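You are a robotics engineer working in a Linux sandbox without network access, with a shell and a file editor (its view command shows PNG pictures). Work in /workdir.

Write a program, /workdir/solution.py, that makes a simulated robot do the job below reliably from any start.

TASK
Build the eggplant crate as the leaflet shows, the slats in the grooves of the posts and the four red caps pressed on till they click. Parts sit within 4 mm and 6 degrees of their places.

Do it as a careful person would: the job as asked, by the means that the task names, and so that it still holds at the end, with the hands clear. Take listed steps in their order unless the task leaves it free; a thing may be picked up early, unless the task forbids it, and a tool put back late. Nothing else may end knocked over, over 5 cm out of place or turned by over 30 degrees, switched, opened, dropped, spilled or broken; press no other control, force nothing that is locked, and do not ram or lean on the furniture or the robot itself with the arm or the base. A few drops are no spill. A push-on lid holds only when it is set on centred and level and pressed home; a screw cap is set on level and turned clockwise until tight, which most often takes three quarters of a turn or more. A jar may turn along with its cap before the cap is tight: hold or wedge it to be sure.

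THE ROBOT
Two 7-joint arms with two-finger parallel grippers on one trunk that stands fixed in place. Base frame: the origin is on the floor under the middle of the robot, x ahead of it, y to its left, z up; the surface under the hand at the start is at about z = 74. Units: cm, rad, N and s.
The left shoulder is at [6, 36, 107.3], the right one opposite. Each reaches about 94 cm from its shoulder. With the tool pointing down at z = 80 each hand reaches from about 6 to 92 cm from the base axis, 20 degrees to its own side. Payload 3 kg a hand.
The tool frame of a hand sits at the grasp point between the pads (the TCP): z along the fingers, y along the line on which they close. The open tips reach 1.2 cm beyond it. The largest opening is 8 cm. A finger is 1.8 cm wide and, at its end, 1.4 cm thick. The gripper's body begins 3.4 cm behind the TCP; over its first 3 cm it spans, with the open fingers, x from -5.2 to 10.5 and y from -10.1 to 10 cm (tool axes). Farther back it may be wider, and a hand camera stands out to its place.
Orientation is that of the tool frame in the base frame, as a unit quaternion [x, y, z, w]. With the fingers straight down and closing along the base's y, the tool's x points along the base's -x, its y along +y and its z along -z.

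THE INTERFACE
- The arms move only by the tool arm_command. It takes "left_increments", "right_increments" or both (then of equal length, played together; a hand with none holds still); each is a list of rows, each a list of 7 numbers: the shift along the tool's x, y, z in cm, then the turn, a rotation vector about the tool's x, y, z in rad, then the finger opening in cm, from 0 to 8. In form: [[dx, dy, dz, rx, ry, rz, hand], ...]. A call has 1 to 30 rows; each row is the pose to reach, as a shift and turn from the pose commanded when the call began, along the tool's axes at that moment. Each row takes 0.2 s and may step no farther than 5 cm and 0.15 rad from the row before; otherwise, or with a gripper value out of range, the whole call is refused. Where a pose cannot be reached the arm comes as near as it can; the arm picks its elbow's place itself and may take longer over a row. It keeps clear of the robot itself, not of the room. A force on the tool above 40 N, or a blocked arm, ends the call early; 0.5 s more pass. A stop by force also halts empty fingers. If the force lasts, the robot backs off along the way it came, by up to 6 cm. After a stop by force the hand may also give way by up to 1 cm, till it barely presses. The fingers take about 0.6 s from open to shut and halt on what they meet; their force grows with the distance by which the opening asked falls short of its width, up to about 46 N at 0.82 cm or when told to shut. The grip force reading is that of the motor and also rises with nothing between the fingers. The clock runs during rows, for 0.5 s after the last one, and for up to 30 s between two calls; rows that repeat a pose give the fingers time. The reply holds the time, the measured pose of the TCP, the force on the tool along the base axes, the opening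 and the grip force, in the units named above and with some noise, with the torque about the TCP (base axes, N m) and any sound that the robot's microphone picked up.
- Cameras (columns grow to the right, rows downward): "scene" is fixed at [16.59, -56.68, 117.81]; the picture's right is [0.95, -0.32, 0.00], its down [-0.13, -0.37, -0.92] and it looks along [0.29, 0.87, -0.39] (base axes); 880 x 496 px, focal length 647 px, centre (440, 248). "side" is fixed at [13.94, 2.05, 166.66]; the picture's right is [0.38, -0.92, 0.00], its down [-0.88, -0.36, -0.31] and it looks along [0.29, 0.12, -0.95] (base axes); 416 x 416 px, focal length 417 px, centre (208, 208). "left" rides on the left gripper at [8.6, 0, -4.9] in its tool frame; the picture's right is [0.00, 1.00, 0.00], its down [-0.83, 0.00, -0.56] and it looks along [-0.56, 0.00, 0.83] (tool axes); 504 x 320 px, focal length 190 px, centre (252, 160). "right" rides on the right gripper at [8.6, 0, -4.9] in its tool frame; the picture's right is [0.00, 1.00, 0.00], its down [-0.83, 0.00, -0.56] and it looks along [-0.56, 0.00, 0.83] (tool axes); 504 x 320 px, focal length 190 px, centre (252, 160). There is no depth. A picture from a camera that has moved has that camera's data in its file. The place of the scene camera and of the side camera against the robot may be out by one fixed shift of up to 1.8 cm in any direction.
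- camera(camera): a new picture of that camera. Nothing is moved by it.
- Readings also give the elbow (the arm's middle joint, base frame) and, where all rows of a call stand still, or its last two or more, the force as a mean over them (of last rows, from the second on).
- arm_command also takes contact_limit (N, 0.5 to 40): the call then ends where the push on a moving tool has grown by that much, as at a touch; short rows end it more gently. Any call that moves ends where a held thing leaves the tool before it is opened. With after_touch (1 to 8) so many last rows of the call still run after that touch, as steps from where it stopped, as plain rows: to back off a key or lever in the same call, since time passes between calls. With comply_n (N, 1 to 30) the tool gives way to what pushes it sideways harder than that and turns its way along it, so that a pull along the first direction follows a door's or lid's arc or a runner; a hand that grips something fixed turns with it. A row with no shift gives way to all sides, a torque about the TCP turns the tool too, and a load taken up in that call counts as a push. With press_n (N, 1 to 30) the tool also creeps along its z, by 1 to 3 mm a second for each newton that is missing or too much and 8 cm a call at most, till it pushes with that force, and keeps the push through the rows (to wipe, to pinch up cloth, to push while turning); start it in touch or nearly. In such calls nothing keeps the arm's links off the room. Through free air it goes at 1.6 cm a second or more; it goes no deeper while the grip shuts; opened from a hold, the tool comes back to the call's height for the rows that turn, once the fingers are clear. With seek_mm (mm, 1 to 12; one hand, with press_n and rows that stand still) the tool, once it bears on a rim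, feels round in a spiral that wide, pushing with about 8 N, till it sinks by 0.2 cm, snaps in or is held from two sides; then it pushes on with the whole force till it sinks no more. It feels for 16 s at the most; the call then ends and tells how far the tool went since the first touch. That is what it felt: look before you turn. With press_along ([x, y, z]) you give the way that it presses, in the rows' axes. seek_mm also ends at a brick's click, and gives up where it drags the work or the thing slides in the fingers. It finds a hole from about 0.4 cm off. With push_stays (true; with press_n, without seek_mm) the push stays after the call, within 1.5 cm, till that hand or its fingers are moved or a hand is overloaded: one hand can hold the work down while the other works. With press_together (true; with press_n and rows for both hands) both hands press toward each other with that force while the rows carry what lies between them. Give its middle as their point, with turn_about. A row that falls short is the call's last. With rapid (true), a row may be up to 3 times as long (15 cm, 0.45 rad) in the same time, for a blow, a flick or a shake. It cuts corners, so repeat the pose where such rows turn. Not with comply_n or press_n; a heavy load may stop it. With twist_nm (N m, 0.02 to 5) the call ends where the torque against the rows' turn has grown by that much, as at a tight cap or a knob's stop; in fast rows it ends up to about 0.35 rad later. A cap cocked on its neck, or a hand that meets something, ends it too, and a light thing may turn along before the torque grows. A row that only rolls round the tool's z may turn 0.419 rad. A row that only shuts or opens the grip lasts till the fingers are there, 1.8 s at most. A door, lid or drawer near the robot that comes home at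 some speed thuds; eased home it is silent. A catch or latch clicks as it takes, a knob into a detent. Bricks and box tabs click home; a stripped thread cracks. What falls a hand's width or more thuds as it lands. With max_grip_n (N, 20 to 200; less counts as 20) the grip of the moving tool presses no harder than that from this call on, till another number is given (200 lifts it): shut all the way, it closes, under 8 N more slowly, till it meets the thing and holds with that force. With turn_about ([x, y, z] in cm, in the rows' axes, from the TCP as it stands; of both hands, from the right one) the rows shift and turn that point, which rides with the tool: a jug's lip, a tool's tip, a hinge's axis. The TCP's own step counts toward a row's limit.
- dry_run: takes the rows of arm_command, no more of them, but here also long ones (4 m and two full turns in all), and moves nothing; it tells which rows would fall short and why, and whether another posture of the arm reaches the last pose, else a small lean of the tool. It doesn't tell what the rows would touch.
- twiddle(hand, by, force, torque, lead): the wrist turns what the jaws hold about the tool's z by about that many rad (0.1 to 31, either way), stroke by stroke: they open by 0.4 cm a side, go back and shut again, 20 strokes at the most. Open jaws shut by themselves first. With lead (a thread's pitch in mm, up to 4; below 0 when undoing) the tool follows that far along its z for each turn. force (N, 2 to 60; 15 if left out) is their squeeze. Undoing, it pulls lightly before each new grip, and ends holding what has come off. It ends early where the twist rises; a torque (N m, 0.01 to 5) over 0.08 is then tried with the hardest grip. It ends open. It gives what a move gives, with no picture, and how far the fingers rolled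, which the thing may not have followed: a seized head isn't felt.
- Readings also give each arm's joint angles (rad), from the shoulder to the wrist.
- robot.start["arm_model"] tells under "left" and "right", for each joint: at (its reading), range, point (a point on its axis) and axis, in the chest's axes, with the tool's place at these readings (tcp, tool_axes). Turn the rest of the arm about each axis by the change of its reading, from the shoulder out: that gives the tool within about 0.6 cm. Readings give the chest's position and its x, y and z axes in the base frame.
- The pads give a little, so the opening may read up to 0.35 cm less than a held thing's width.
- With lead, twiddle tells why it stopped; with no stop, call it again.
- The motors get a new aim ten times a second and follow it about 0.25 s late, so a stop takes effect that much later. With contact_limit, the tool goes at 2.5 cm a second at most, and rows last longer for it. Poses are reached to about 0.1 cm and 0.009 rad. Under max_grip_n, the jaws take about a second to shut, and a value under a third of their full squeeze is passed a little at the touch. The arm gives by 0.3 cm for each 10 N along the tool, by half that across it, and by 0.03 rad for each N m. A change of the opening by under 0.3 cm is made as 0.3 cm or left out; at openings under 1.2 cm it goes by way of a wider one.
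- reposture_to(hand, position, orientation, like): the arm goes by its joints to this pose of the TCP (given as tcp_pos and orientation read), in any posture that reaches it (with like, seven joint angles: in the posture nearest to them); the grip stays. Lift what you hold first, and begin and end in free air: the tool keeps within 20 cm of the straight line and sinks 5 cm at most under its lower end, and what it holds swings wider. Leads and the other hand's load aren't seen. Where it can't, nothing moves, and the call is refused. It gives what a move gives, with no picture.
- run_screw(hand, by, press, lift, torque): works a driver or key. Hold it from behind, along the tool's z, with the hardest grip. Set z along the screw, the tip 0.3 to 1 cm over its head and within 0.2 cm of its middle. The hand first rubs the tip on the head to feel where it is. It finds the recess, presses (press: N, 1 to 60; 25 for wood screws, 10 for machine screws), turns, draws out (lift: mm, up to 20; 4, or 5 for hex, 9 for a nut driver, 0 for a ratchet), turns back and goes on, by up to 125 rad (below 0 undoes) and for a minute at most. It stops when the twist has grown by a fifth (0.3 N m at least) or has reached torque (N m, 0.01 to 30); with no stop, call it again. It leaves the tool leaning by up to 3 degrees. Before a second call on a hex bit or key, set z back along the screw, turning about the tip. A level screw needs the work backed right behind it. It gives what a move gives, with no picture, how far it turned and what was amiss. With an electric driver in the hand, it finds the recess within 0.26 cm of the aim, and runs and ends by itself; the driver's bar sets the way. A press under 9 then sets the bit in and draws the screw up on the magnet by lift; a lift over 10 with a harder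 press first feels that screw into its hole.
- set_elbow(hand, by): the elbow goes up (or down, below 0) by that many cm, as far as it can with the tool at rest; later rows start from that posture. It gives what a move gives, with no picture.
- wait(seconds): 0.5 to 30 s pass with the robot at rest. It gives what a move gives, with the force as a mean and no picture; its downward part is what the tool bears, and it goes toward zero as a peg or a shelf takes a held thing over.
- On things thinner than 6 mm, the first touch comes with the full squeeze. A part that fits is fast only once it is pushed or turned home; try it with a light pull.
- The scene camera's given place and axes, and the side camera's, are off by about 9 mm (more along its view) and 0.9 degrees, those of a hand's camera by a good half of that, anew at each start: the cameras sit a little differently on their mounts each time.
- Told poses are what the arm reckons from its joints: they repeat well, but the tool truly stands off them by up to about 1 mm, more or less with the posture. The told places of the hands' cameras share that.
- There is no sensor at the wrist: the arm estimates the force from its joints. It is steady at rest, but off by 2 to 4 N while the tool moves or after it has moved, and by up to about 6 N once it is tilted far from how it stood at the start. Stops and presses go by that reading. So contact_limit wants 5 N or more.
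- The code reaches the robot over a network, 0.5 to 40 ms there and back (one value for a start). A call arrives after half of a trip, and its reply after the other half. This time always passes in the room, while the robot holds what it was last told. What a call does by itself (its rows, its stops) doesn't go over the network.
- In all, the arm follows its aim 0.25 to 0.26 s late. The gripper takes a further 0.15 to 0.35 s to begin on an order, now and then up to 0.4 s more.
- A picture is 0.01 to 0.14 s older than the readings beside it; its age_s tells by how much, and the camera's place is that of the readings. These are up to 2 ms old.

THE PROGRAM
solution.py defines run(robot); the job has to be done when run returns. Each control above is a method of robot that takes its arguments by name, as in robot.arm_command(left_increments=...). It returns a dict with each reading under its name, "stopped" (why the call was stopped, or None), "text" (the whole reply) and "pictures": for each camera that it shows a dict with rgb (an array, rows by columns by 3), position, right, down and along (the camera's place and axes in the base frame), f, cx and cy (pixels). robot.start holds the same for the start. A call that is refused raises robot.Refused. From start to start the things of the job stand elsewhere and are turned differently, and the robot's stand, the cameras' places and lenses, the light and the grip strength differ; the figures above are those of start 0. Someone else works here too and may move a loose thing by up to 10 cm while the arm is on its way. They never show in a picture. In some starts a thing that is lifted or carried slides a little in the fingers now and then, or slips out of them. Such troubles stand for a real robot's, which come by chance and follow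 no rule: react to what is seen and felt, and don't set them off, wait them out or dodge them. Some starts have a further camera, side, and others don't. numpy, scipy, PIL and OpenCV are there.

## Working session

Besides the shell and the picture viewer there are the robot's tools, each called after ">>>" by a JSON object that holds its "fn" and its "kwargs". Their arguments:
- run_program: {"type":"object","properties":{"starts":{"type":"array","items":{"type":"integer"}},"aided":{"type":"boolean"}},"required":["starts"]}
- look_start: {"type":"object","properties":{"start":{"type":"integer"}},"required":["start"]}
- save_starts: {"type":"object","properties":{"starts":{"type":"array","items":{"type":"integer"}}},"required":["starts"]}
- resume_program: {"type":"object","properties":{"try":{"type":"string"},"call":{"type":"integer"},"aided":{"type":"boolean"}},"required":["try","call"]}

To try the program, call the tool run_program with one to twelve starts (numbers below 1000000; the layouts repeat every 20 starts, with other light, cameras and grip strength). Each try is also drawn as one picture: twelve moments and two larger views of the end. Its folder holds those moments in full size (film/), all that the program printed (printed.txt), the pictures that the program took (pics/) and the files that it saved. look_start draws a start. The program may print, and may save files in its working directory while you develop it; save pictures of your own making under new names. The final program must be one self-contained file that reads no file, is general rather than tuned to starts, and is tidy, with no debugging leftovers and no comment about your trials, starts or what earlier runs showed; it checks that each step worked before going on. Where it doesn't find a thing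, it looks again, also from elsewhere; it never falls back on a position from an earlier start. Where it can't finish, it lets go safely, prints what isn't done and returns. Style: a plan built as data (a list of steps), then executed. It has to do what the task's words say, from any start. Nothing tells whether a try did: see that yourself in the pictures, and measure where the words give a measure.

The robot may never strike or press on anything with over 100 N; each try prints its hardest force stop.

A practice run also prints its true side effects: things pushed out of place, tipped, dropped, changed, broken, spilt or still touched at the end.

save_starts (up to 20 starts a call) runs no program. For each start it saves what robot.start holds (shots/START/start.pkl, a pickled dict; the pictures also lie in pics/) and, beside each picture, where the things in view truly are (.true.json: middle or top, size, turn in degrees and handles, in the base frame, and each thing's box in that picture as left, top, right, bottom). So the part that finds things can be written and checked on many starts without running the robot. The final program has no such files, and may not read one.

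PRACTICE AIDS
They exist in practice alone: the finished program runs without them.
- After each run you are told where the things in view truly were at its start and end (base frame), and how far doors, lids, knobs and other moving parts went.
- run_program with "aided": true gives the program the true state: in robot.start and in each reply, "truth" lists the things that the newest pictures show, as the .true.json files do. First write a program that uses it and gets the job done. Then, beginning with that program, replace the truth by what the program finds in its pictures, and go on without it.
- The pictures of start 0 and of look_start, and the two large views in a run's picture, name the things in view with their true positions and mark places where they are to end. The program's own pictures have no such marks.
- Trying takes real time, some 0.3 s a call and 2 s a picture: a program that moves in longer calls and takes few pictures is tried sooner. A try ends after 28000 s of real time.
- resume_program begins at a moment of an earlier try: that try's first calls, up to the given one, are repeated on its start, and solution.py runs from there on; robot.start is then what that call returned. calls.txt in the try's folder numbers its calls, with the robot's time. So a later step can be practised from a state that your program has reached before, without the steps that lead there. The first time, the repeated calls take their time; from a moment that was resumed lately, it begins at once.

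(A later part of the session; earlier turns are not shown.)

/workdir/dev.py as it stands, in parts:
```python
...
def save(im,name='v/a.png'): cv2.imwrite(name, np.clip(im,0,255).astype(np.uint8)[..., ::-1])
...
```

>>> {"fn": "run_program", "kwargs": {"starts": [182,183,184,185,186,187,188,189,190,191,192,193]}}

```text
start 182: the program ran to its end; ended at 1151 s after 543 calls; force stops 0; side effects: none; picture: runs/056_start182/film.png
truly, at the start (base frame, cm): crate floor middle [56.0, 22.1, 75.6], turned -88.0 degrees; corner post middle [41.9, 29.2, 80.1], turned -91.0 degrees; corner post middle [41.8, 23.8, 80.1], turned -1.0 degrees; corner post middle [41.8, 18.4, 80.1], turned -91.0 degrees; corner post middle [41.7, 13.0, 80.1], turned 179.0 degrees; long slat middle [53.8, 50.9, 77.0], turned -4.0 degrees; short slat middle [49.1, 6.7, 77.0], turned 4.0 degrees; long slat middle [53.5, 47.5, 77.0], turned -4.0 degrees; short slat middle [49.3, 3.3, 77.0], turned 4.0 degrees; long slat middle [53.3, 44.1, 77.0], turned -4.0 degrees; short slat middle [49.6, -0.1, 77.0], turned 4.0 degrees; long slat middle [53.1, 40.7, 77.0], turned -4.0 degrees; short slat middle [49.8, -3.5, 77.0], turned 4.0 degrees; divider middle [50.0, -6.9, 78.9], turned 4.0 degrees; corner cap middle [34.3, 7.7, 74.8], turned -97.0 degrees; corner cap middle [36.2, 2.4, 74.8], turned 95.0 degrees
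truly, at the end (base frame, cm): crate floor middle [56.2, 22.2, 75.6], turned -88.0 degrees; corner post middle [62.8, 12.9, 80.0], turned 92.0 degrees; corner post middle [50.4, 12.5, 80.0], turned 3.0 degrees; corner post middle [49.7, 31.5, 80.0], turned -88.0 degrees; corner post middle [62.1, 31.9, 80.0], turned -178.0 degrees; long slat middle [62.4, 22.5, 82.4], turned -88.0 degrees; short slat middle [56.0, 31.7, 78.0], turned 2.0 degrees; long slat middle [50.0, 22.1, 82.4], turned -88.0 degrees; short slat middle [56.5, 12.7, 78.0], turned 2.0 degrees; long slat middle [62.4, 22.5, 78.0], turned -88.0 degrees; short slat middle [55.9, 31.7, 82.4], turned 2.0 degrees; long slat middle [50.0, 22.1, 78.0], turned -88.0 degrees; short slat middle [56.5, 12.7, 82.4], turned 2.0 degrees; divider middle [56.3, 22.2, 79.9], turned 2.0 degrees; corner cap middle [50.4, 12.5, 85.6], turned -88.0 degrees; corner cap middle [62.1, 31.9, 85.6], turned 92.0 degrees
Mishap: the cap does not go in

start 183: the program ran to its end; ended at 1053 s after 497 calls; force stops 0; side effects: none; picture: runs/056_start183/film.png
truly, at the start (base frame, cm): crate floor middle [58.2, 21.5, 75.6], turned -87.0 degrees; corner post middle [42.0, 29.8, 80.1], turned -79.0 degrees; corner post middle [43.0, 24.5, 80.1], turned 11.0 degrees; corner post middle [44.0, 19.2, 80.1], turned -79.0 degrees; corner post middle [45.0, 13.9, 80.1], turned -169.0 degrees; long slat middle [49.4, 50.7, 77.0], turned 23.0 degrees; short slat middle [49.4, 4.4, 77.0], turned 9.0 degrees; long slat middle [50.8, 47.6, 77.0], turned 23.0 degrees; short slat middle [50.0, 1.0, 77.0], turned 9.0 degrees; long slat middle [52.1, 44.5, 77.0], turned 23.0 degrees; short slat middle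 [50.5, -2.3, 77.0], turned 9.0 degrees; long slat middle [53.4, 41.3, 77.0], turned 23.0 degrees; short slat middle [51.1, -5.7, 77.0], turned 9.0 degrees; divider middle [51.6, -9.0, 78.9], turned 9.0 degrees; corner cap middle [36.3, 39.9, 74.8], turned 145.0 degrees; corner cap middle [39.1, -2.5, 74.8], turned -55.0 degrees
truly, at the end (base frame, cm): crate floor middle [58.3, 21.4, 75.6], turned -87.0 degrees; corner post middle [64.9, 12.2, 80.0], turned 93.0 degrees; corner post middle [52.5, 11.6, 80.0], turned 2.0 degrees; corner post middle [51.6, 30.6, 80.0], turned -87.0 degrees; corner post middle [64.1, 31.1, 80.0], turned -177.0 degrees; long slat middle [64.5, 21.6, 82.4], turned -87.0 degrees; short slat middle [57.9, 30.8, 78.0], turned 2.0 degrees; long slat middle [52.1, 21.0, 82.4], turned -87.0 degrees; short slat middle [58.8, 11.8, 78.0], turned 3.0 degrees; long slat middle [64.5, 21.6, 78.0], turned -87.0 degrees; short slat middle [57.9, 30.8, 82.4], turned 2.0 degrees; long slat middle [52.1, 21.0, 78.0], turned -87.0 degrees; short slat middle [58.8, 11.8, 82.4], turned 3.0 degrees; divider middle [58.2, 21.3, 79.9], turned 3.0 degrees; corner cap middle [64.9, 12.2, 85.6], turned -178.0 degrees; corner cap middle [52.5, 11.6, 85.6], turned -88.0 degrees
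Mishap: the cap is not where it was

start 184: the program ran to its end; ended at 913 s after 432 calls; force stops 0; side effects: none; picture: runs/056_start184/film.png
truly, at the start (base frame, cm): crate floor middle [51.0, 14.3, 75.6], turned -92.0 degrees; corner post middle [36.9, 22.4, 80.1], turned -88.0 degrees; corner post middle [37.1, 17.0, 80.1], turned 2.0 degrees; corner post middle [37.2, 11.6, 80.1], turned -88.0 degrees; corner post middle [37.4, 6.2, 80.1], turned -178.0 degrees; long slat middle [53.8, 41.7, 77.0], turned -16.0 degrees; short slat middle [54.2, -4.8, 77.0], turned -6.0 degrees; long slat middle [52.8, 38.5, 77.0], turned -16.0 degrees; short slat middle [53.8, -8.2, 77.0], turned -6.0 degrees; long slat middle [51.9, 35.2, 77.0], turned -16.0 degrees; short slat middle [53.5, -11.6, 77.0], turned -6.0 degrees; long slat middle [50.9, 31.9, 77.0], turned -16.0 degrees; short slat middle [53.1, -14.9, 77.0], turned -6.0 degrees; divider middle [52.7, -18.3, 78.9], turned -6.0 degrees; corner cap middle [36.4, 43.7, 74.8], turned 88.0 degrees; corner cap middle [37.1, 36.9, 74.8], turned -112.0 degrees
truly, at the end (base frame, cm): crate floor middle [51.0, 14.4, 75.6], turned -92.0 degrees; corner post middle [45.1, 24.1, 80.0], turned -90.0 degrees; corner post middle [44.5, 5.1, 80.0], turned -2.0 degrees; corner post middle [57.5, 23.8, 80.0], turned 179.0 degrees; corner post middle [56.9, 4.7, 80.0], turned 88.0 degrees; long slat middle [57.2, 14.3, 78.0], turned -92.0 degrees; short slat middle [50.7, 5.0, 78.0], turned -2.0 degrees; long slat middle [44.9, 14.5, 82.4], turned -92.0 degrees; short slat middle [51.3, 24.0, 78.0], turned -2.0 degrees; long slat middle [57.2, 14.3, 82.4], turned -92.0 degrees;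 short slat middle [50.8, 4.9, 82.4], turned -1.0 degrees; long slat middle [44.9, 14.5, 78.0], turned -92.0 degrees; short slat middle [51.3, 24.0, 82.4], turned -2.0 degrees; divider middle [51.0, 14.4, 79.9], turned -2.0 degrees; corner cap middle [45.1, 24.1, 85.6], turned 90.0 degrees; corner cap middle [57.5, 23.8, 85.6], turned -91.0 degrees

start 185: the program ran to its end; ended at 1005 s after 488 calls; force stops 0; side effects: none; picture: runs/056_start185/film.png
truly, at the start (base frame, cm): crate floor middle [53.1, 20.0, 75.6], turned -88.0 degrees; corner post middle [40.2, 28.4, 80.1], turned -90.0 degrees; corner post middle [40.2, 23.0, 80.1], turned 0.0 degrees; corner post middle [40.3, 17.6, 80.1], turned -90.0 degrees; corner post middle [40.3, 12.2, 80.1], turned -180.0 degrees; long slat middle [51.1, 50.0, 77.0], turned 8.0 degrees; short slat middle [54.3, 4.7, 77.0], turned 1.0 degrees; long slat middle [51.6, 46.6, 77.0], turned 8.0 degrees; short slat middle [54.4, 1.3, 77.0], turned 1.0 degrees; long slat middle [52.0, 43.2, 77.0], turned 8.0 degrees; short slat middle [54.4, -2.1, 77.0], turned 1.0 degrees; long slat middle [52.5, 39.9, 77.0], turned 8.0 degrees; short slat middle [54.5, -5.5, 77.0], turned 1.0 degrees; divider middle [54.5, -8.9, 78.9], turned 1.0 degrees; corner cap middle [32.7, 22.6, 75.2], turned 94.0 degrees; corner cap middle [38.2, 48.7, 74.8], turned -164.0 degrees
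truly, at the end (base frame, cm): crate floor middle [53.2, 20.0, 75.6], turned -88.0 degrees; corner post middle [46.6, 29.3, 80.0], turned -87.0 degrees; corner post middle [59.7, 10.7, 80.0], turned 92.0 degrees; corner post middle [47.3, 10.3, 80.0], turned 2.0 degrees; corner post middle [59.0, 29.7, 80.0], turned -178.0 degrees; long slat middle [47.0, 19.9, 82.4], turned -88.0 degrees; short slat middle [53.6, 10.6, 78.0], turned 2.0 degrees; long slat middle [59.4, 20.2, 82.4], turned -88.0 degrees; short slat middle [52.9, 29.6, 78.0], turned 2.0 degrees; long slat middle [47.0, 19.9, 78.0], turned -88.0 degrees; short slat middle [52.9, 29.5, 82.4], turned -178.0 degrees; long slat middle [59.4, 20.2, 78.0], turned -88.0 degrees; short slat middle [53.6, 10.6, 82.4], turned -178.0 degrees; divider middle [53.2, 20.0, 79.9], turned 2.0 degrees; corner cap middle [59.0, 29.7, 85.6], turned 92.0 degrees; corner cap middle [46.6, 29.3, 85.6], turned -87.0 degrees
Mishap: the cap is not where it was

start 186: the program ran to its end; ended at 954 s after 466 calls; force stops 0; side effects: none; picture: runs/056_start186/film.png
truly, at the start (base frame, cm): crate floor middle [53.4, 14.7, 75.6], turned -84.0 degrees; corner post middle [38.0, 23.9, 80.1], turned -93.0 degrees; corner post middle [37.7, 18.5, 80.1], turned -3.0 degrees; corner post middle [37.5, 13.1, 80.1], turned -93.0 degrees; corner post middle [37.2, 7.7, 80.1], turned 177.0 degrees; long slat middle [50.8, 44.9, 77.0], turned -8.0 degrees; short slat middle [48.3, -4.7, 77.0], turned 25.0 degrees; long slat middle [50.3, 41.5, 77.0], turned -8.0 degrees; short slat middle [49.7, -7.7, 77.0], turned 25.0 degrees; long slat middle [49.9, 38.2, 77.0], turned -8.0 degrees; short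 slat middle [51.2, -10.8, 77.0], turned 25.0 degrees; long slat middle [49.4, 34.8, 77.0], turned -8.0 degrees; short slat middle [52.7, -13.9, 77.0], turned 25.0 degrees; divider middle [54.1, -16.9, 78.9], turned 25.0 degrees; corner cap middle [33.6, 36.0, 74.8], turned 34.0 degrees; corner cap middle [29.0, 14.7, 75.1], turned -6.0 degrees
truly, at the end (base frame, cm): crate floor middle [53.6, 14.7, 75.6], turned -84.0 degrees; corner post middle [46.4, 23.5, 80.0], turned -83.0 degrees; corner post middle [48.5, 4.6, 80.0], turned 7.0 degrees; corner post middle [58.7, 24.9, 80.0], turned -174.0 degrees; corner post middle [60.8, 5.9, 80.0], turned 96.0 degrees; long slat middle [47.4, 14.1, 82.4], turned -84.0 degrees; short slat middle [54.7, 5.3, 78.0], turned 6.0 degrees; long slat middle [59.8, 15.5, 78.0], turned -84.0 degrees; short slat middle [52.5, 24.2, 78.0], turned 6.0 degrees; long slat middle [47.4, 14.1, 78.0], turned -84.0 degrees; short slat middle [54.7, 5.2, 82.4], turned 7.0 degrees; long slat middle [59.7, 15.4, 82.4], turned -84.0 degrees; short slat middle [52.5, 24.2, 82.4], turned 6.0 degrees; divider middle [53.7, 14.7, 79.9], turned 6.0 degrees; corner cap middle [58.7, 24.9, 85.6], turned 6.0 degrees; corner cap middle [46.4, 23.5, 85.6], turned 6.0 degrees
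Mishap: the cap is not where it was

start 187: the program ran to its end; ended at 970 s after 478 calls; force stops 0; side effects: none; picture: runs/056_start187/film.png
truly, at the start (base frame, cm): crate floor middle [52.2, 19.3, 75.6], turned 178.0 degrees; corner post middle [36.5, 23.8, 80.1], turned -90.0 degrees; corner post middle [36.5, 18.4, 80.1], turned 0.0 degrees; corner post middle [36.5, 13.0, 80.1], turned -90.0 degrees; corner post middle [36.5, 7.6, 80.1], turned -180.0 degrees; long slat middle [43.8, 42.1, 77.0], turned -1.0 degrees; short slat middle [51.4, -2.0, 77.0], turned -2.0 degrees; long slat middle [43.7, 38.7, 77.0], turned -1.0 degrees; short slat middle [51.3, -5.4, 77.0], turned -2.0 degrees; long slat middle [43.7, 35.3, 77.0], turned -1.0 degrees; short slat middle [51.2, -8.8, 77.0], turned -2.0 degrees; long slat middle [43.7, 31.9, 77.0], turned -1.0 degrees; short slat middle [51.1, -12.2, 77.0], turned -2.0 degrees; divider middle [51.0, -15.6, 78.9], turned -2.0 degrees; corner cap middle [32.5, 48.1, 74.8], turned -174.0 degrees; corner cap middle [30.7, 34.7, 74.8], turned -12.0 degrees
truly, at the end (base frame, cm): crate floor middle [52.3, 19.3, 75.6], turned 178.0 degrees; corner post middle [43.1, 25.8, 80.0], turned -92.0 degrees; corner post middle [62.1, 25.2, 80.0], turned 178.0 degrees; corner post middle [42.6, 13.4, 80.0], turned -2.0 degrees; corner post middle [61.6, 12.8, 80.0], turned 88.0 degrees; long slat middle [52.1, 13.2, 78.0], turned -2.0 degrees; short slat middle [42.8, 19.7, 78.0], turned -92.0 degrees; long slat middle [52.6, 25.6, 78.0], turned -2.0 degrees; short slat middle [61.9, 19.1, 78.0], turned -92.0 degrees; long slat middle [52.1, 13.1, 82.4], turned -2.0 degrees; short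 slat middle [42.9, 19.6, 82.4], turned -92.0 degrees; long slat middle [52.6, 25.6, 82.4], turned -2.0 degrees; short slat middle [61.9, 19.1, 82.4], turned 88.0 degrees; divider middle [52.3, 19.3, 79.9], turned 88.0 degrees; corner cap middle [62.1, 25.2, 85.6], turned 178.0 degrees; corner cap middle [61.6, 12.8, 85.6], turned -3.0 degrees

start 188: the program ran to its end; ended at 1067 s after 492 calls; force stops 0; side effects: none; picture: runs/056_start188/film.png
truly, at the start (base frame, cm): crate floor middle [72.6, 14.5, 75.6], turned -88.0 degrees; corner post middle [56.0, 23.9, 80.1], turned -94.0 degrees; corner post middle [55.6, 18.6, 80.1], turned -4.0 degrees; corner post middle [55.3, 13.2, 80.1], turned -94.0 degrees; corner post middle [55.0, 7.8, 80.1], turned 176.0 degrees; long slat middle [65.8, 41.4, 77.0], turned 1.0 degrees; short slat middle [74.8, -0.6, 77.0], turned -7.0 degrees; long slat middle [65.9, 38.0, 77.0], turned 1.0 degrees; short slat middle [74.4, -4.0, 77.0], turned -7.0 degrees; long slat middle [65.9, 34.6, 77.0], turned 1.0 degrees; short slat middle [74.0, -7.4, 77.0], turned -7.0 degrees; long slat middle [66.0, 31.2, 77.0], turned 1.0 degrees; short slat middle [73.6, -10.8, 77.0], turned -7.0 degrees; divider middle [73.2, -14.1, 78.9], turned -7.0 degrees; corner cap middle [76.6, 48.4, 74.8], turned -167.0 degrees; corner cap middle [50.5, 6.9, 75.2], turned 98.0 degrees
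truly, at the end (base frame, cm): crate floor middle [72.8, 14.5, 75.6], turned -88.0 degrees; corner post middle [66.3, 23.7, 80.0], turned -88.0 degrees; corner post middle [67.0, 4.7, 80.0], turned 2.0 degrees; corner post middle [79.4, 5.2, 80.0], turned 92.0 degrees; corner post middle [78.7, 24.2, 80.0], turned -178.0 degrees; long slat middle [79.1, 14.6, 78.0], turned -88.0 degrees; short slat middle [72.4, 23.9, 78.0], turned 2.0 degrees; long slat middle [66.7, 14.1, 78.0], turned -88.0 degrees; short slat middle [73.3, 5.0, 78.0], turned 2.0 degrees; long slat middle [79.1, 14.6, 82.4], turned -88.0 degrees; short slat middle [72.4, 24.0, 82.4], turned 2.0 degrees; long slat middle [66.7, 14.1, 82.4], turned -88.0 degrees; short slat middle [73.2, 4.9, 82.4], turned 2.0 degrees; divider middle [72.9, 14.5, 79.9], turned 3.0 degrees; corner cap middle [79.4, 5.2, 85.6], turned 2.0 degrees; corner cap middle [66.3, 23.7, 85.6], turned 92.0 degrees
Mishap: the divider slipped out of the fingers

start 189: the program ran to its end; ended at 2163 s after 1016 calls; force stops 0; side effects: none; picture: runs/056_start189/film.png
truly, at the start (base frame, cm): crate floor middle [69.6, 24.8, 75.6], turned -97.0 degrees; corner post middle [52.1, 33.5, 80.1], turned -90.0 degrees; corner post middle [52.2, 28.1, 80.1], turned 0.0 degrees; corner post middle [52.2, 22.7, 80.1], turned -90.0 degrees; corner post middle [52.2, 17.3, 80.1], turned -180.0 degrees; long slat middle [60.0, 55.5, 77.0], turned 7.0 degrees; short slat middle [56.7, 9.7, 77.0], turned 0.0 degrees; long slat middle [60.4, 52.1, 77.0], turned 7.0 degrees; short slat middle [56.7, 6.3, 77.0], turned 0.0 degrees; long slat middle [60.8, 48.8, 77.0], turned 7.0 degrees; short slat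 middle [56.7, 2.9, 77.0], turned 0.0 degrees; long slat middle [61.2, 45.4, 77.0], turned 7.0 degrees; short slat middle [56.7, -0.5, 77.0], turned 0.0 degrees; divider middle [56.7, -3.9, 78.9], turned 0.0 degrees; corner cap middle [44.6, 46.5, 74.8], turned 55.0 degrees; corner cap middle [45.1, 32.4, 75.2], turned 38.0 degrees
truly, at the end (base frame, cm): crate floor middle [70.0, 25.1, 75.6], turned -98.0 degrees; corner post middle [75.0, 14.8, 80.0], turned 83.0 degrees; corner post middle [62.6, 16.4, 80.0], turned -7.0 degrees; corner post middle [65.2, 35.3, 80.0], turned -98.0 degrees; corner post middle [77.5, 33.7, 80.0], turned 172.0 degrees; long slat middle [76.2, 24.4, 82.4], turned -98.0 degrees; short slat middle [71.4, 34.5, 78.0], turned -8.0 degrees; long slat middle [63.9, 26.0, 82.4], turned -98.0 degrees; short slat middle [68.7, 15.7, 78.0], turned -8.0 degrees; long slat middle [63.9, 26.0, 78.0], turned 82.0 degrees; short slat middle [68.7, 15.7, 82.4], turned -8.0 degrees; long slat middle [76.2, 24.3, 78.0], turned -98.0 degrees; short slat middle [71.4, 34.5, 82.4], turned -8.0 degrees; divider middle [70.1, 25.1, 79.9], turned -8.0 degrees; corner cap middle [77.5, 33.7, 85.6], turned 83.0 degrees; corner cap middle [75.0, 14.8, 85.6], turned 173.0 degrees
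Mishap: the cap does not go in
Mishap: the cap slipped out of the fingers
Mishap: the cap does not go in
Mishap: the cap is not where it was

start 190: the program ran to its end; ended at 915 s after 438 calls; force stops 0; side effects: none; picture: runs/056_start190/film.png
truly, at the start (base frame, cm): crate floor middle [49.2, 14.4, 75.6], turned -86.0 degrees; corner post middle [36.8, 23.3, 80.1], turned -90.0 degrees; corner post middle [36.8, 17.9, 80.1], turned 0.0 degrees; corner post middle [36.8, 12.5, 80.1], turned -90.0 degrees; corner post middle [36.8, 7.1, 80.1], turned 180.0 degrees; long slat middle [46.6, 46.6, 77.0], turned 9.0 degrees; short slat middle [52.2, -3.5, 77.0], turned 32.0 degrees; long slat middle [47.1, 43.2, 77.0], turned 9.0 degrees; short slat middle [54.0, -6.4, 77.0], turned 32.0 degrees; long slat middle [47.7, 39.9, 77.0], turned 9.0 degrees; short slat middle [55.8, -9.3, 77.0], turned 32.0 degrees; long slat middle [48.2, 36.5, 77.0], turned 9.0 degrees; short slat middle [57.6, -12.2, 77.0], turned 32.0 degrees; divider middle [59.3, -15.1, 78.9], turned 32.0 degrees; corner cap middle [26.8, 13.8, 75.0], turned 45.0 degrees; corner cap middle [33.6, 43.1, 74.8], turned 85.0 degrees
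truly, at the end (base frame, cm): crate floor middle [49.1, 14.3, 75.6], turned -86.0 degrees; corner post middle [42.3, 23.4, 80.0], turned -87.0 degrees; corner post middle [43.5, 4.4, 80.0], turned 3.0 degrees; corner post middle [55.9, 5.2, 80.0], turned 94.0 degrees; corner post middle [54.7, 24.2, 80.0], turned -176.0 degrees; long slat middle [55.3, 14.6, 82.4], turned -86.0 degrees; short slat middle [48.5, 23.7, 78.0], turned -177.0 degrees; long slat middle [42.9, 13.9, 82.4], turned -86.0 degrees; short slat middle [49.7, 4.8, 78.0], turned 4.0 degrees; long slat middle [55.3, 14.6, 78.0], turned -86.0 degrees; short slat middle [49.7, 4.8, 82.4], turned 3.0 degrees; long slat middle [42.9, 13.8, 78.0], turned -86.0 degrees; short slat middle [48.4, 23.7, 82.4], turned 3.0 degrees; divider middle [49.2, 14.3, 79.9], turned 4.0 degrees; corner cap middle [43.5, 4.4, 85.6], turned 3.0 degrees; corner cap middle [55.9, 5.2, 85.6], turned 93.0 degrees

start 191: the program ran to its end; ended at 866 s after 399 calls; force stops 0; side effects: none; picture: runs/056_start191/film.png
truly, at the start (base frame, cm): crate floor middle [68.2, 20.1, 75.6], turned -98.0 degrees; corner post middle [54.2, 27.0, 80.1], turned -88.0 degrees; corner post middle [54.4, 21.6, 80.1], turned 2.0 degrees; corner post middle [54.6, 16.2, 80.1], turned -88.0 degrees; corner post middle [54.7, 10.8, 80.1], turned -178.0 degrees; long slat middle [64.9, 48.3, 77.0], turned 20.0 degrees; short slat middle [66.6, 0.9, 77.0], turned 20.0 degrees; long slat middle [66.0, 45.1, 77.0], turned 20.0 degrees; short slat middle [67.7, -2.3, 77.0], turned 20.0 degrees; long slat middle [67.2, 41.9, 77.0], turned 20.0 degrees; short slat middle [68.9, -5.4, 77.0], turned 20.0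 degrees; long slat middle [68.3, 38.7, 77.0], turned 20.0 degrees; short slat middle [70.1, -8.6, 77.0], turned 20.0 degrees; divider middle [71.3, -11.8, 78.9], turned 20.0 degrees; corner cap middle [49.8, -5.4, 74.8], turned 35.0 degrees; corner cap middle [50.1, 33.8, 74.8], turned 18.0 degrees
truly, at the end (base frame, cm): crate floor middle [68.3, 20.1, 75.6], turned -98.0 degrees; corner post middle [63.5, 30.3, 80.0], turned -97.0 degrees; corner post middle [73.2, 9.8, 80.0], turned 82.0 degrees; corner post middle [60.9, 11.5, 80.0], turned -9.0 degrees; corner post middle [75.8, 28.7, 80.0], turned 172.0 degrees; long slat middle [62.2, 21.0, 82.4], turned -98.0 degrees; short slat middle [67.1, 10.6, 78.0], turned -8.0 degrees; long slat middle [74.5, 19.3, 78.0], turned -98.0 degrees; short slat middle [69.7, 29.5, 78.0], turned 172.0 degrees; long slat middle [62.2, 21.0, 78.0], turned -98.0 degrees; short slat middle [67.1, 10.6, 82.4], turned 172.0 degrees; long slat middle [74.5, 19.2, 82.4], turned 82.0 degrees; short slat middle [69.7, 29.5, 82.4], turned 172.0 degrees; divider middle [68.4, 20.1, 79.9], turned 172.0 degrees; corner cap middle [73.2, 9.8, 85.6], turned -8.0 degrees; corner cap middle [63.5, 30.3, 85.6], turned -7.0 degrees

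start 192: the program ran to its end; ended at 851 s after 405 calls; force stops 0; side effects: none; picture: runs/056_start192/film.png
truly, at the start (base frame, cm): crate floor middle [51.0, 17.0, 75.6], turned -89.0 degrees; corner post middle [36.5, 24.3, 80.1], turned -85.0 degrees; corner post middle [36.9, 18.9, 80.1], turned 5.0 degrees; corner post middle [37.4, 13.5, 80.1], turned -85.0 degrees; corner post middle [37.8, 8.1, 80.1], turned -175.0 degrees; long slat middle [46.3, 45.4, 77.0], turned -21.0 degrees; short slat middle [46.2, -4.9, 77.0], turned 27.0 degrees; long slat middle [45.0, 42.3, 77.0], turned -21.0 degrees; short slat middle [47.7, -8.0, 77.0], turned 27.0 degrees; long slat middle [43.8, 39.1, 77.0], turned -21.0 degrees; short slat middle [49.3, -11.0, 77.0], turned 27.0 degrees; long slat middle [42.5, 35.9, 77.0], turned -21.0 degrees; short slat middle [50.9, -14.0, 77.0], turned 27.0 degrees; divider middle [52.4, -17.0, 78.9], turned 27.0 degrees; corner cap middle [28.9, 34.8, 74.8], turned 59.0 degrees; corner cap middle [31.4, 18.4, 75.2], turned -85.0 degrees
truly, at the end (base frame, cm): crate floor middle [51.0, 17.0, 75.6], turned -89.0 degrees; corner post middle [44.7, 26.4, 80.0], turned -89.0 degrees; corner post middle [57.4, 7.6, 80.0], turned 91.0 degrees; corner post middle [45.0, 7.3, 80.0], turned 1.0 degrees; corner post middle [57.1, 26.6, 80.0], turned -179.0 degrees; long slat middle [44.8, 16.8, 82.4], turned -89.0 degrees; short slat middle [51.2, 7.5, 78.0], turned 1.0 degrees; long slat middle [57.2, 17.0, 82.4], turned -89.0 degrees; short slat middle [50.8, 26.5, 78.0], turned 1.0 degrees; long slat middle [44.8, 16.8, 78.0], turned -89.0 degrees; short slat middle [51.2, 7.4, 82.4], turned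 1.0 degrees; long slat middle [57.2, 17.0, 78.0], turned -89.0 degrees; short slat middle [50.9, 26.5, 82.4], turned 1.0 degrees; divider middle [50.9, 17.0, 79.9], turned 1.0 degrees; corner cap middle [57.1, 26.6, 85.6], turned 91.0 degrees; corner cap middle [57.4, 7.6, 85.6], turned -89.0 degrees

start 193: the program ran to its end; ended at 1796 s after 880 calls; force stops 0; side effects: none; picture: runs/056_start193/film.png
truly, at the start (base frame, cm): crate floor middle [65.4, 25.3, 75.6], turned -91.0 degrees; corner post middle [52.5, 35.2, 80.1], turned -94.0 degrees; corner post middle [52.1, 29.8, 80.1], turned -4.0 degrees; corner post middle [51.7, 24.4, 80.1], turned -94.0 degrees; corner post middle [51.3, 19.0, 80.1], turned 176.0 degrees; long slat middle [59.5, 51.8, 77.0], turned 0.0 degrees; short slat middle [55.0, 6.8, 77.0], turned 3.0 degrees; long slat middle [59.5, 48.4, 77.0], turned 0.0 degrees; short slat middle [55.1, 3.4, 77.0], turned 3.0 degrees; long slat middle [59.5, 45.0, 77.0], turned 0.0 degrees; short slat middle [55.3, 0.0, 77.0], turned 3.0 degrees; long slat middle [59.5, 41.6, 77.0], turned 0.0 degrees; short slat middle [55.5, -3.4, 77.0], turned 3.0 degrees; divider middle [55.7, -6.8, 78.9], turned 3.0 degrees; corner cap middle [56.3, 57.9, 74.8], turned -57.0 degrees; corner cap middle [50.3, 12.2, 74.8], turned 102.0 degrees
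truly, at the end (base frame, cm): crate floor middle [65.5, 25.2, 75.6], turned -91.0 degrees; corner post middle [59.5, 34.8, 80.0], turned -92.0 degrees; corner post middle [59.2, 15.7, 80.0], turned -2.0 degrees; corner post middle [71.9, 34.5, 80.0], turned 179.0 degrees; corner post middle [71.6, 15.5, 80.0], turned 89.0 degrees; long slat middle [59.3, 25.2, 78.0], turned -91.0 degrees; short slat middle [65.4, 15.6, 78.0], turned -1.0 degrees; long slat middle [71.8, 25.1, 78.0], turned -91.0 degrees; short slat middle [65.8, 34.6, 78.0], turned -1.0 degrees; long slat middle [71.8, 25.0, 82.4], turned -91.0 degrees; short slat middle [65.4, 15.6, 82.4], turned -1.0 degrees; long slat middle [59.3, 25.2, 82.4], turned -91.0 degrees; short slat middle [65.8, 34.6, 82.4], turned 179.0 degrees; divider middle [65.5, 25.1, 79.9], turned -1.0 degrees; corner cap middle [71.9, 34.5, 85.6], turned -91.0 degrees; corner cap middle [59.2, 15.7, 85.6], turned 89.0 degrees
Mishap: a post does not show in its socket
Mishap: the short slat slipped out of the fingers
Mishap: a post does not show in its socket
Mishap: the cap slipped out of the fingers
```

```bash
cd /workdir && for s in 182 183 184 185 186 187 188 189 190 191 192 193; do echo "== $s"; head -c 700 runs/056_start$s/printed.txt; done; ls runs/056_start189 runs/056_start189/film | head -40
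```

```text
== 182
Mishap: the cap does not go in
== 183
Mishap: the cap is not where it was
== 184
== 185
Mishap: the cap is not where it was
== 186
Mishap: the cap is not where it was
== 187
== 188
Mishap: the divider slipped out of the fingers
== 189
Mishap: the cap does not go in
Mishap: the cap slipped out of the fingers
Mishap: the cap does not go in
Mishap: the cap is not where it was
== 190
== 191
== 192
== 193
Mishap: a post does not show in its socket
Mishap: the short slat slipped out of the fingers
Mishap: a post does not show in its socket
Mishap: the cap slipped out of the fingers
runs/056_start189:
calls.txt
film
film.png
pics
printed.txt
solution.py

runs/056_start189/film:
00_0s.png
01_53s.png
02_158s.png
03_228s.png
04_325s.png
05_506s.png
06_709s.png
07_1104s.png
08_1293s.png
09_1533s.png
10_1889s.png
11_2163s.png
```

View /workdir/runs/056_start189/film.png

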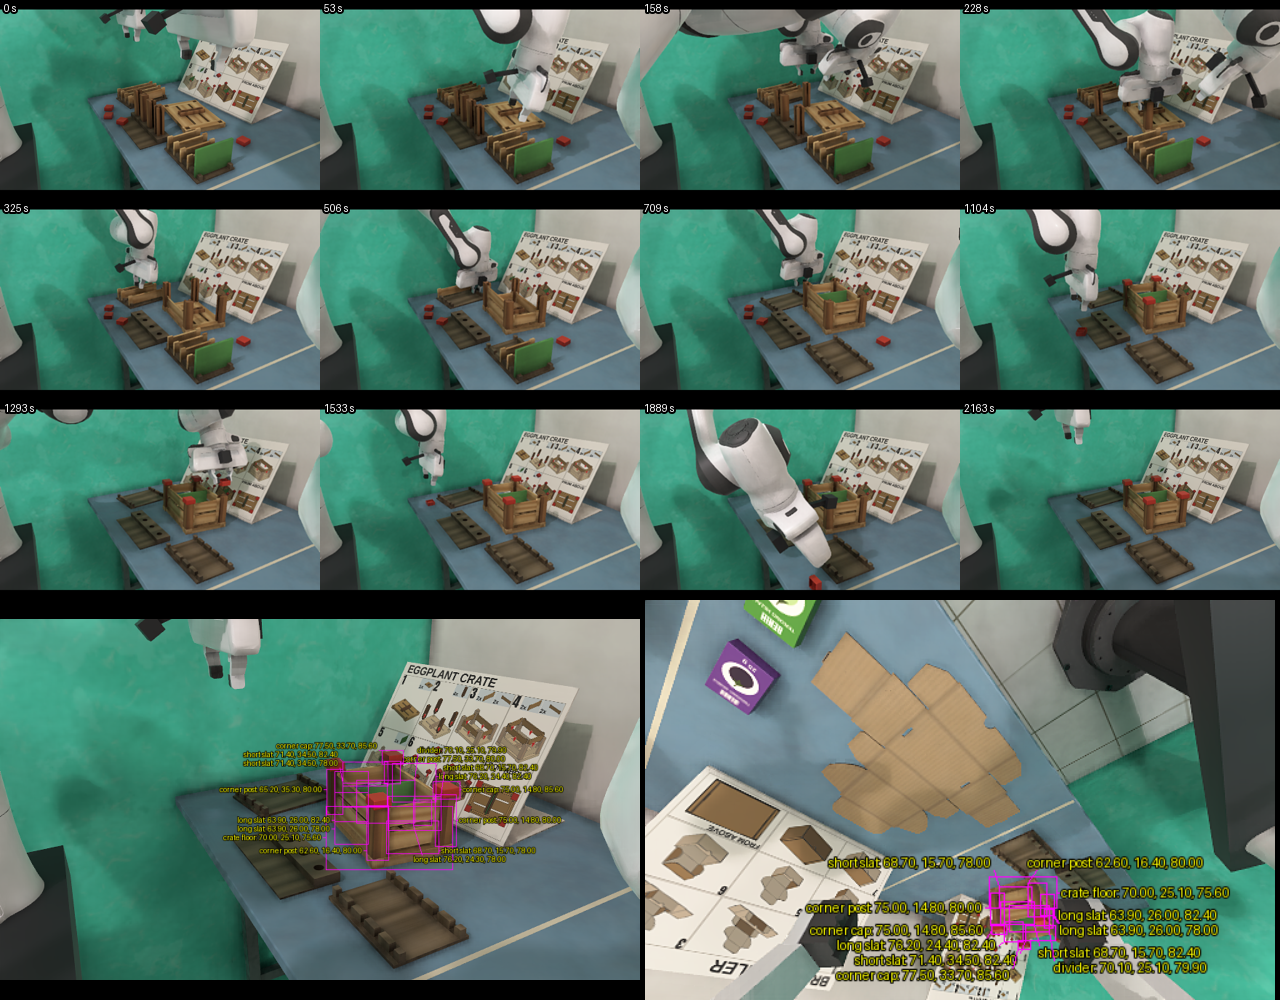

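```bash
cd /workdir && cat > t120.py <<'EOF'
import sys, glob, numpy as np, cv2
from PIL import Image, ImageDraw
run = sys.argv[1]
dirs = sorted(glob.glob(f'runs/{run}_start*'), key=lambda d:int(d.split('start')[1]))
tiles=[]
for d in dirs:
    f = sorted(glob.glob(d+'/film/*.png'))[-1]
    im = Image.open(f).convert('RGB'); a = np.asarray(im).astype(int)
    hsv = cv2.cvtColor(np.asarray(im), cv2.COLOR_RGB2HSV)
    red = ((hsv[...,0]<5)|(hsv[...,0]>175))&(hsv[...,1]>130)&(hsv[...,2]>70)
    red = cv2.morphologyEx(red.astype(np.uint8), cv2.MORPH_OPEN, np.ones((5,5),np.uint8))
    n,l,st,c = cv2.connectedComponentsWithStats(red)
    idx = np.argsort(-st[1:,4])[:4]+1
    m = c[idx].mean(0) if len(idx) else np.array(im.size)/2
    box=(int(m[0]-120),int(m[1]-60),int(m[0]+120),int(m[1]+130))
    t = im.crop(box).resize((480,380),Image.LANCZOS); ImageDraw.Draw(t).text((4,4),d.split('_')[-1],fill=(255,255,0))
    tiles.append(t)
cols=4; rows=(len(tiles)+cols-1)//cols
out=Image.new('RGB',(480*cols,380*rows))
for i,t in enumerate(tiles): out.paste(t,((i%cols)*480,(i//cols)*380))
out.save('v/a.png'); print(out.size)
EOF
python t120.py 056; for s in 182 183 184 185 186 187 188 189 190 191 192 193; do echo -n "$s clicks: "; grep -c -i click runs/056_start$s/calls.txt; done; head -c 600 runs/056_start182/calls.txt
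```

```text
(1920, 1140)
182 clicks: 0
183 clicks: 0
184 clicks: 0
185 clicks: 0
186 clicks: 0
187 clicks: 0
188 clicks: 0
189 clicks: 0
190 clicks: 0
191 clicks: 0
192 clicks: 0
193 clicks: 0
1 3.2 s arm_command
2 5.5 s arm_command
3 5.5 s camera
4 7.5 s arm_command
5 7.5 s camera
6 21.3 s dry_run
7 24.4 s arm_command
8 24.5 s camera
9 24.7 s dry_run
10 28.9 s arm_command
11 28.9 s camera
12 29.2 s dry_run
13 35.7 s arm_command
14 35.8 s camera
15 36.1 s dry_run
16 39.0 s arm_command
17 39.0 s camera
18 39.3 s dry_run
19 44.2 s arm_command
20 44.2 s camera
21 44.5 s dry_run
22 47.8 s arm_command
23 47.8 s camera
24 48.1 s dry_run
25 52.6 s arm_command
26 52.6 s camera
27 52.9 s dry_run
28 56.0 s arm_command
29 56.0 s camera
30 86.0 s dry_run
31 89.0 s arm_command
32 89.2 s dry_run
```

View /workdir/v/a.png

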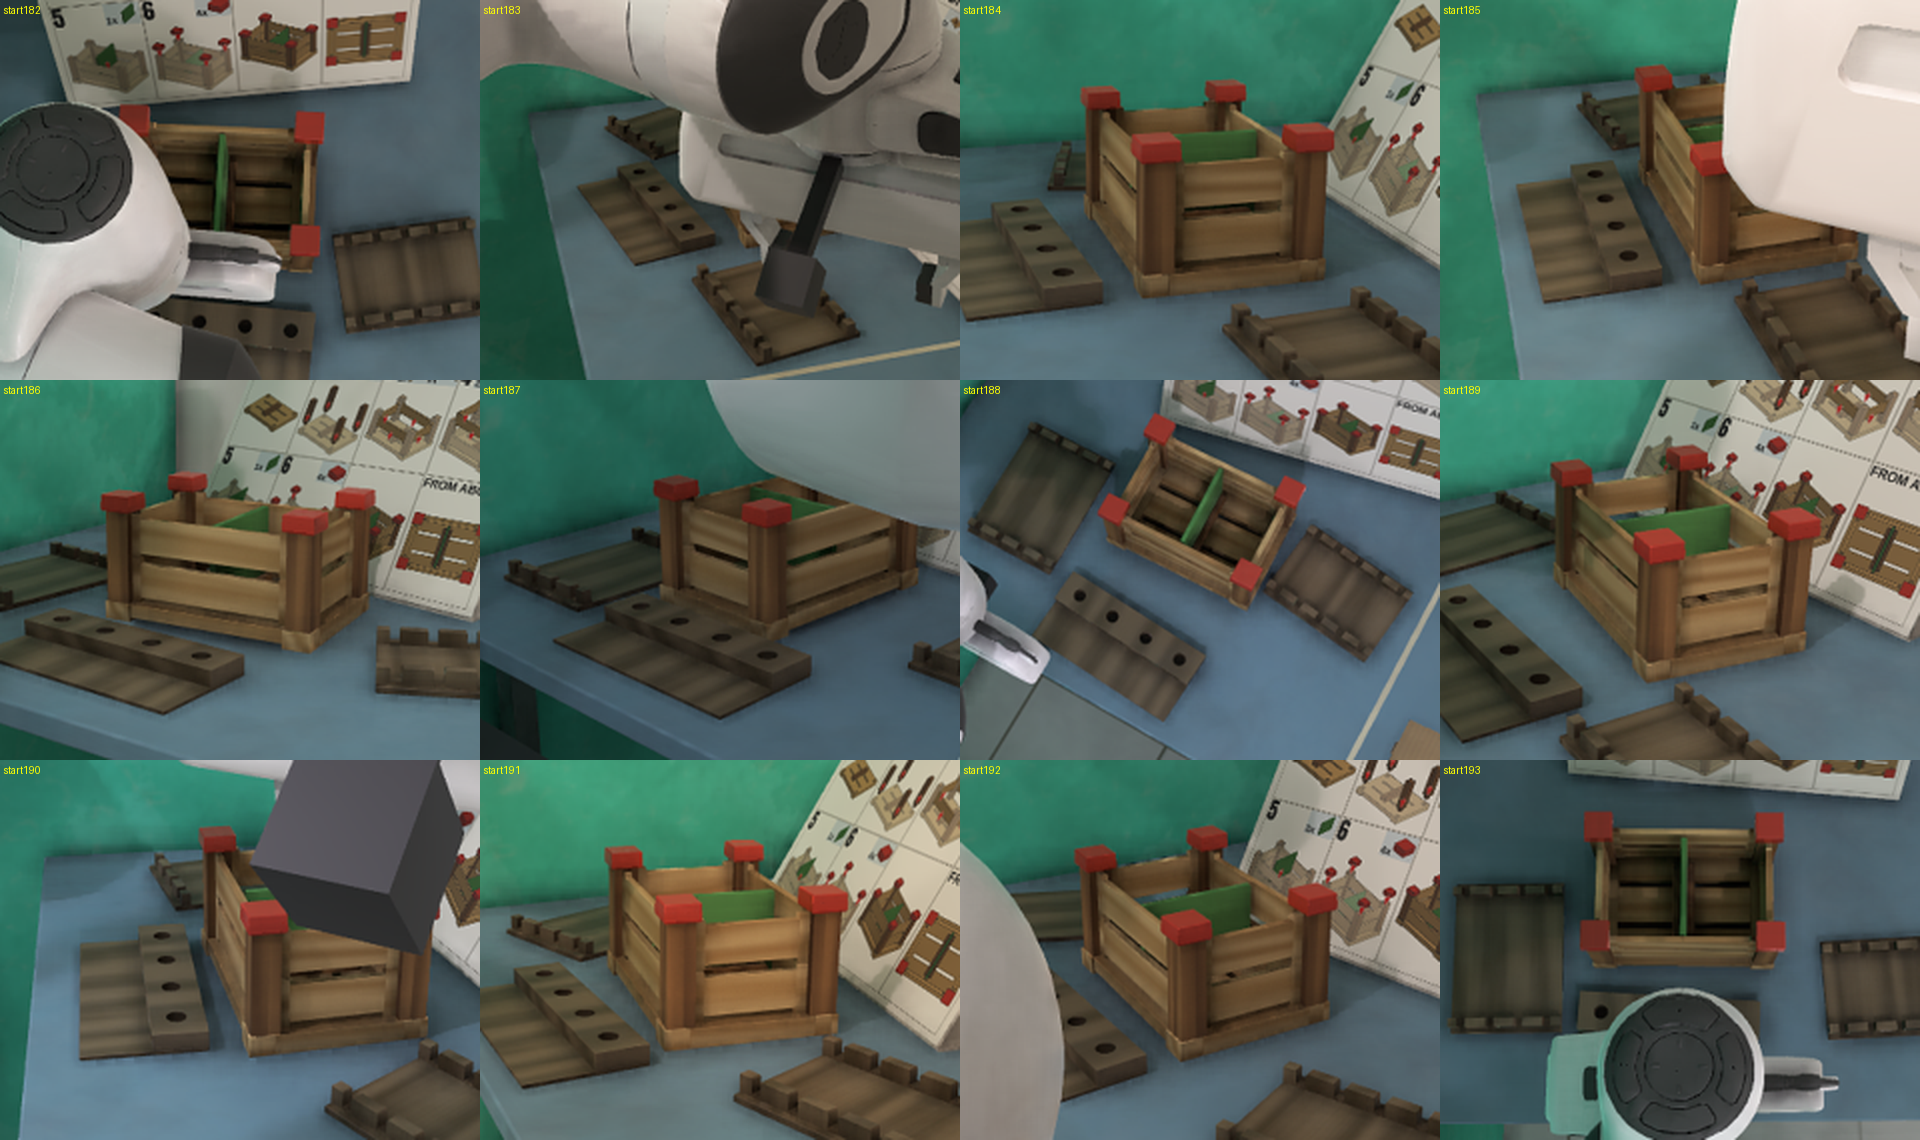

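```bash
cd /workdir && for s in 182 183 185 187 190; do ls runs/056_start$s/pics | grep png | tail -4 | tr '\n' ' '; echo; done
cat > t121.py <<'EOF'
import sys, glob
from PIL import Image, ImageDraw
run=sys.argv[1]; tiles=[]
for s in sys.argv[2:]:
    fs=sorted(glob.glob(f'runs/{run}_start{s}/pics/*.png'), key=lambda f:int(f.split('/')[-1].split('_')[0]))
    fs=[f for f in fs if 'left' in f or 'right' in f][-2:]
    for f in fs:
        t=Image.open(f).convert('RGB'); ImageDraw.Draw(t).text((4,4),s+' '+f.split('/')[-1],fill=(255,255,0)); tiles.append(t)
cols=4; rows=(len(tiles)+cols-1)//cols
out=Image.new('RGB',(504*cols,320*rows))
for i,t in enumerate(tiles): out.paste(t,((i%cols)*504,(i//cols)*320))
out.save('v/a.png')
EOF
python t121.py 056 182 183 185 187 190
```

```text
579_left.png 583_left.png 586_left.png 589_left.png 
533_left.png 537_left.png 540_left.png 543_left.png 
523_left.png 527_left.png 530_left.png 533_left.png 
511_left.png 516_left.png 519_left.png 522_left.png 
470_left.png 474_left.png 477_left.png 480_left.png 
```

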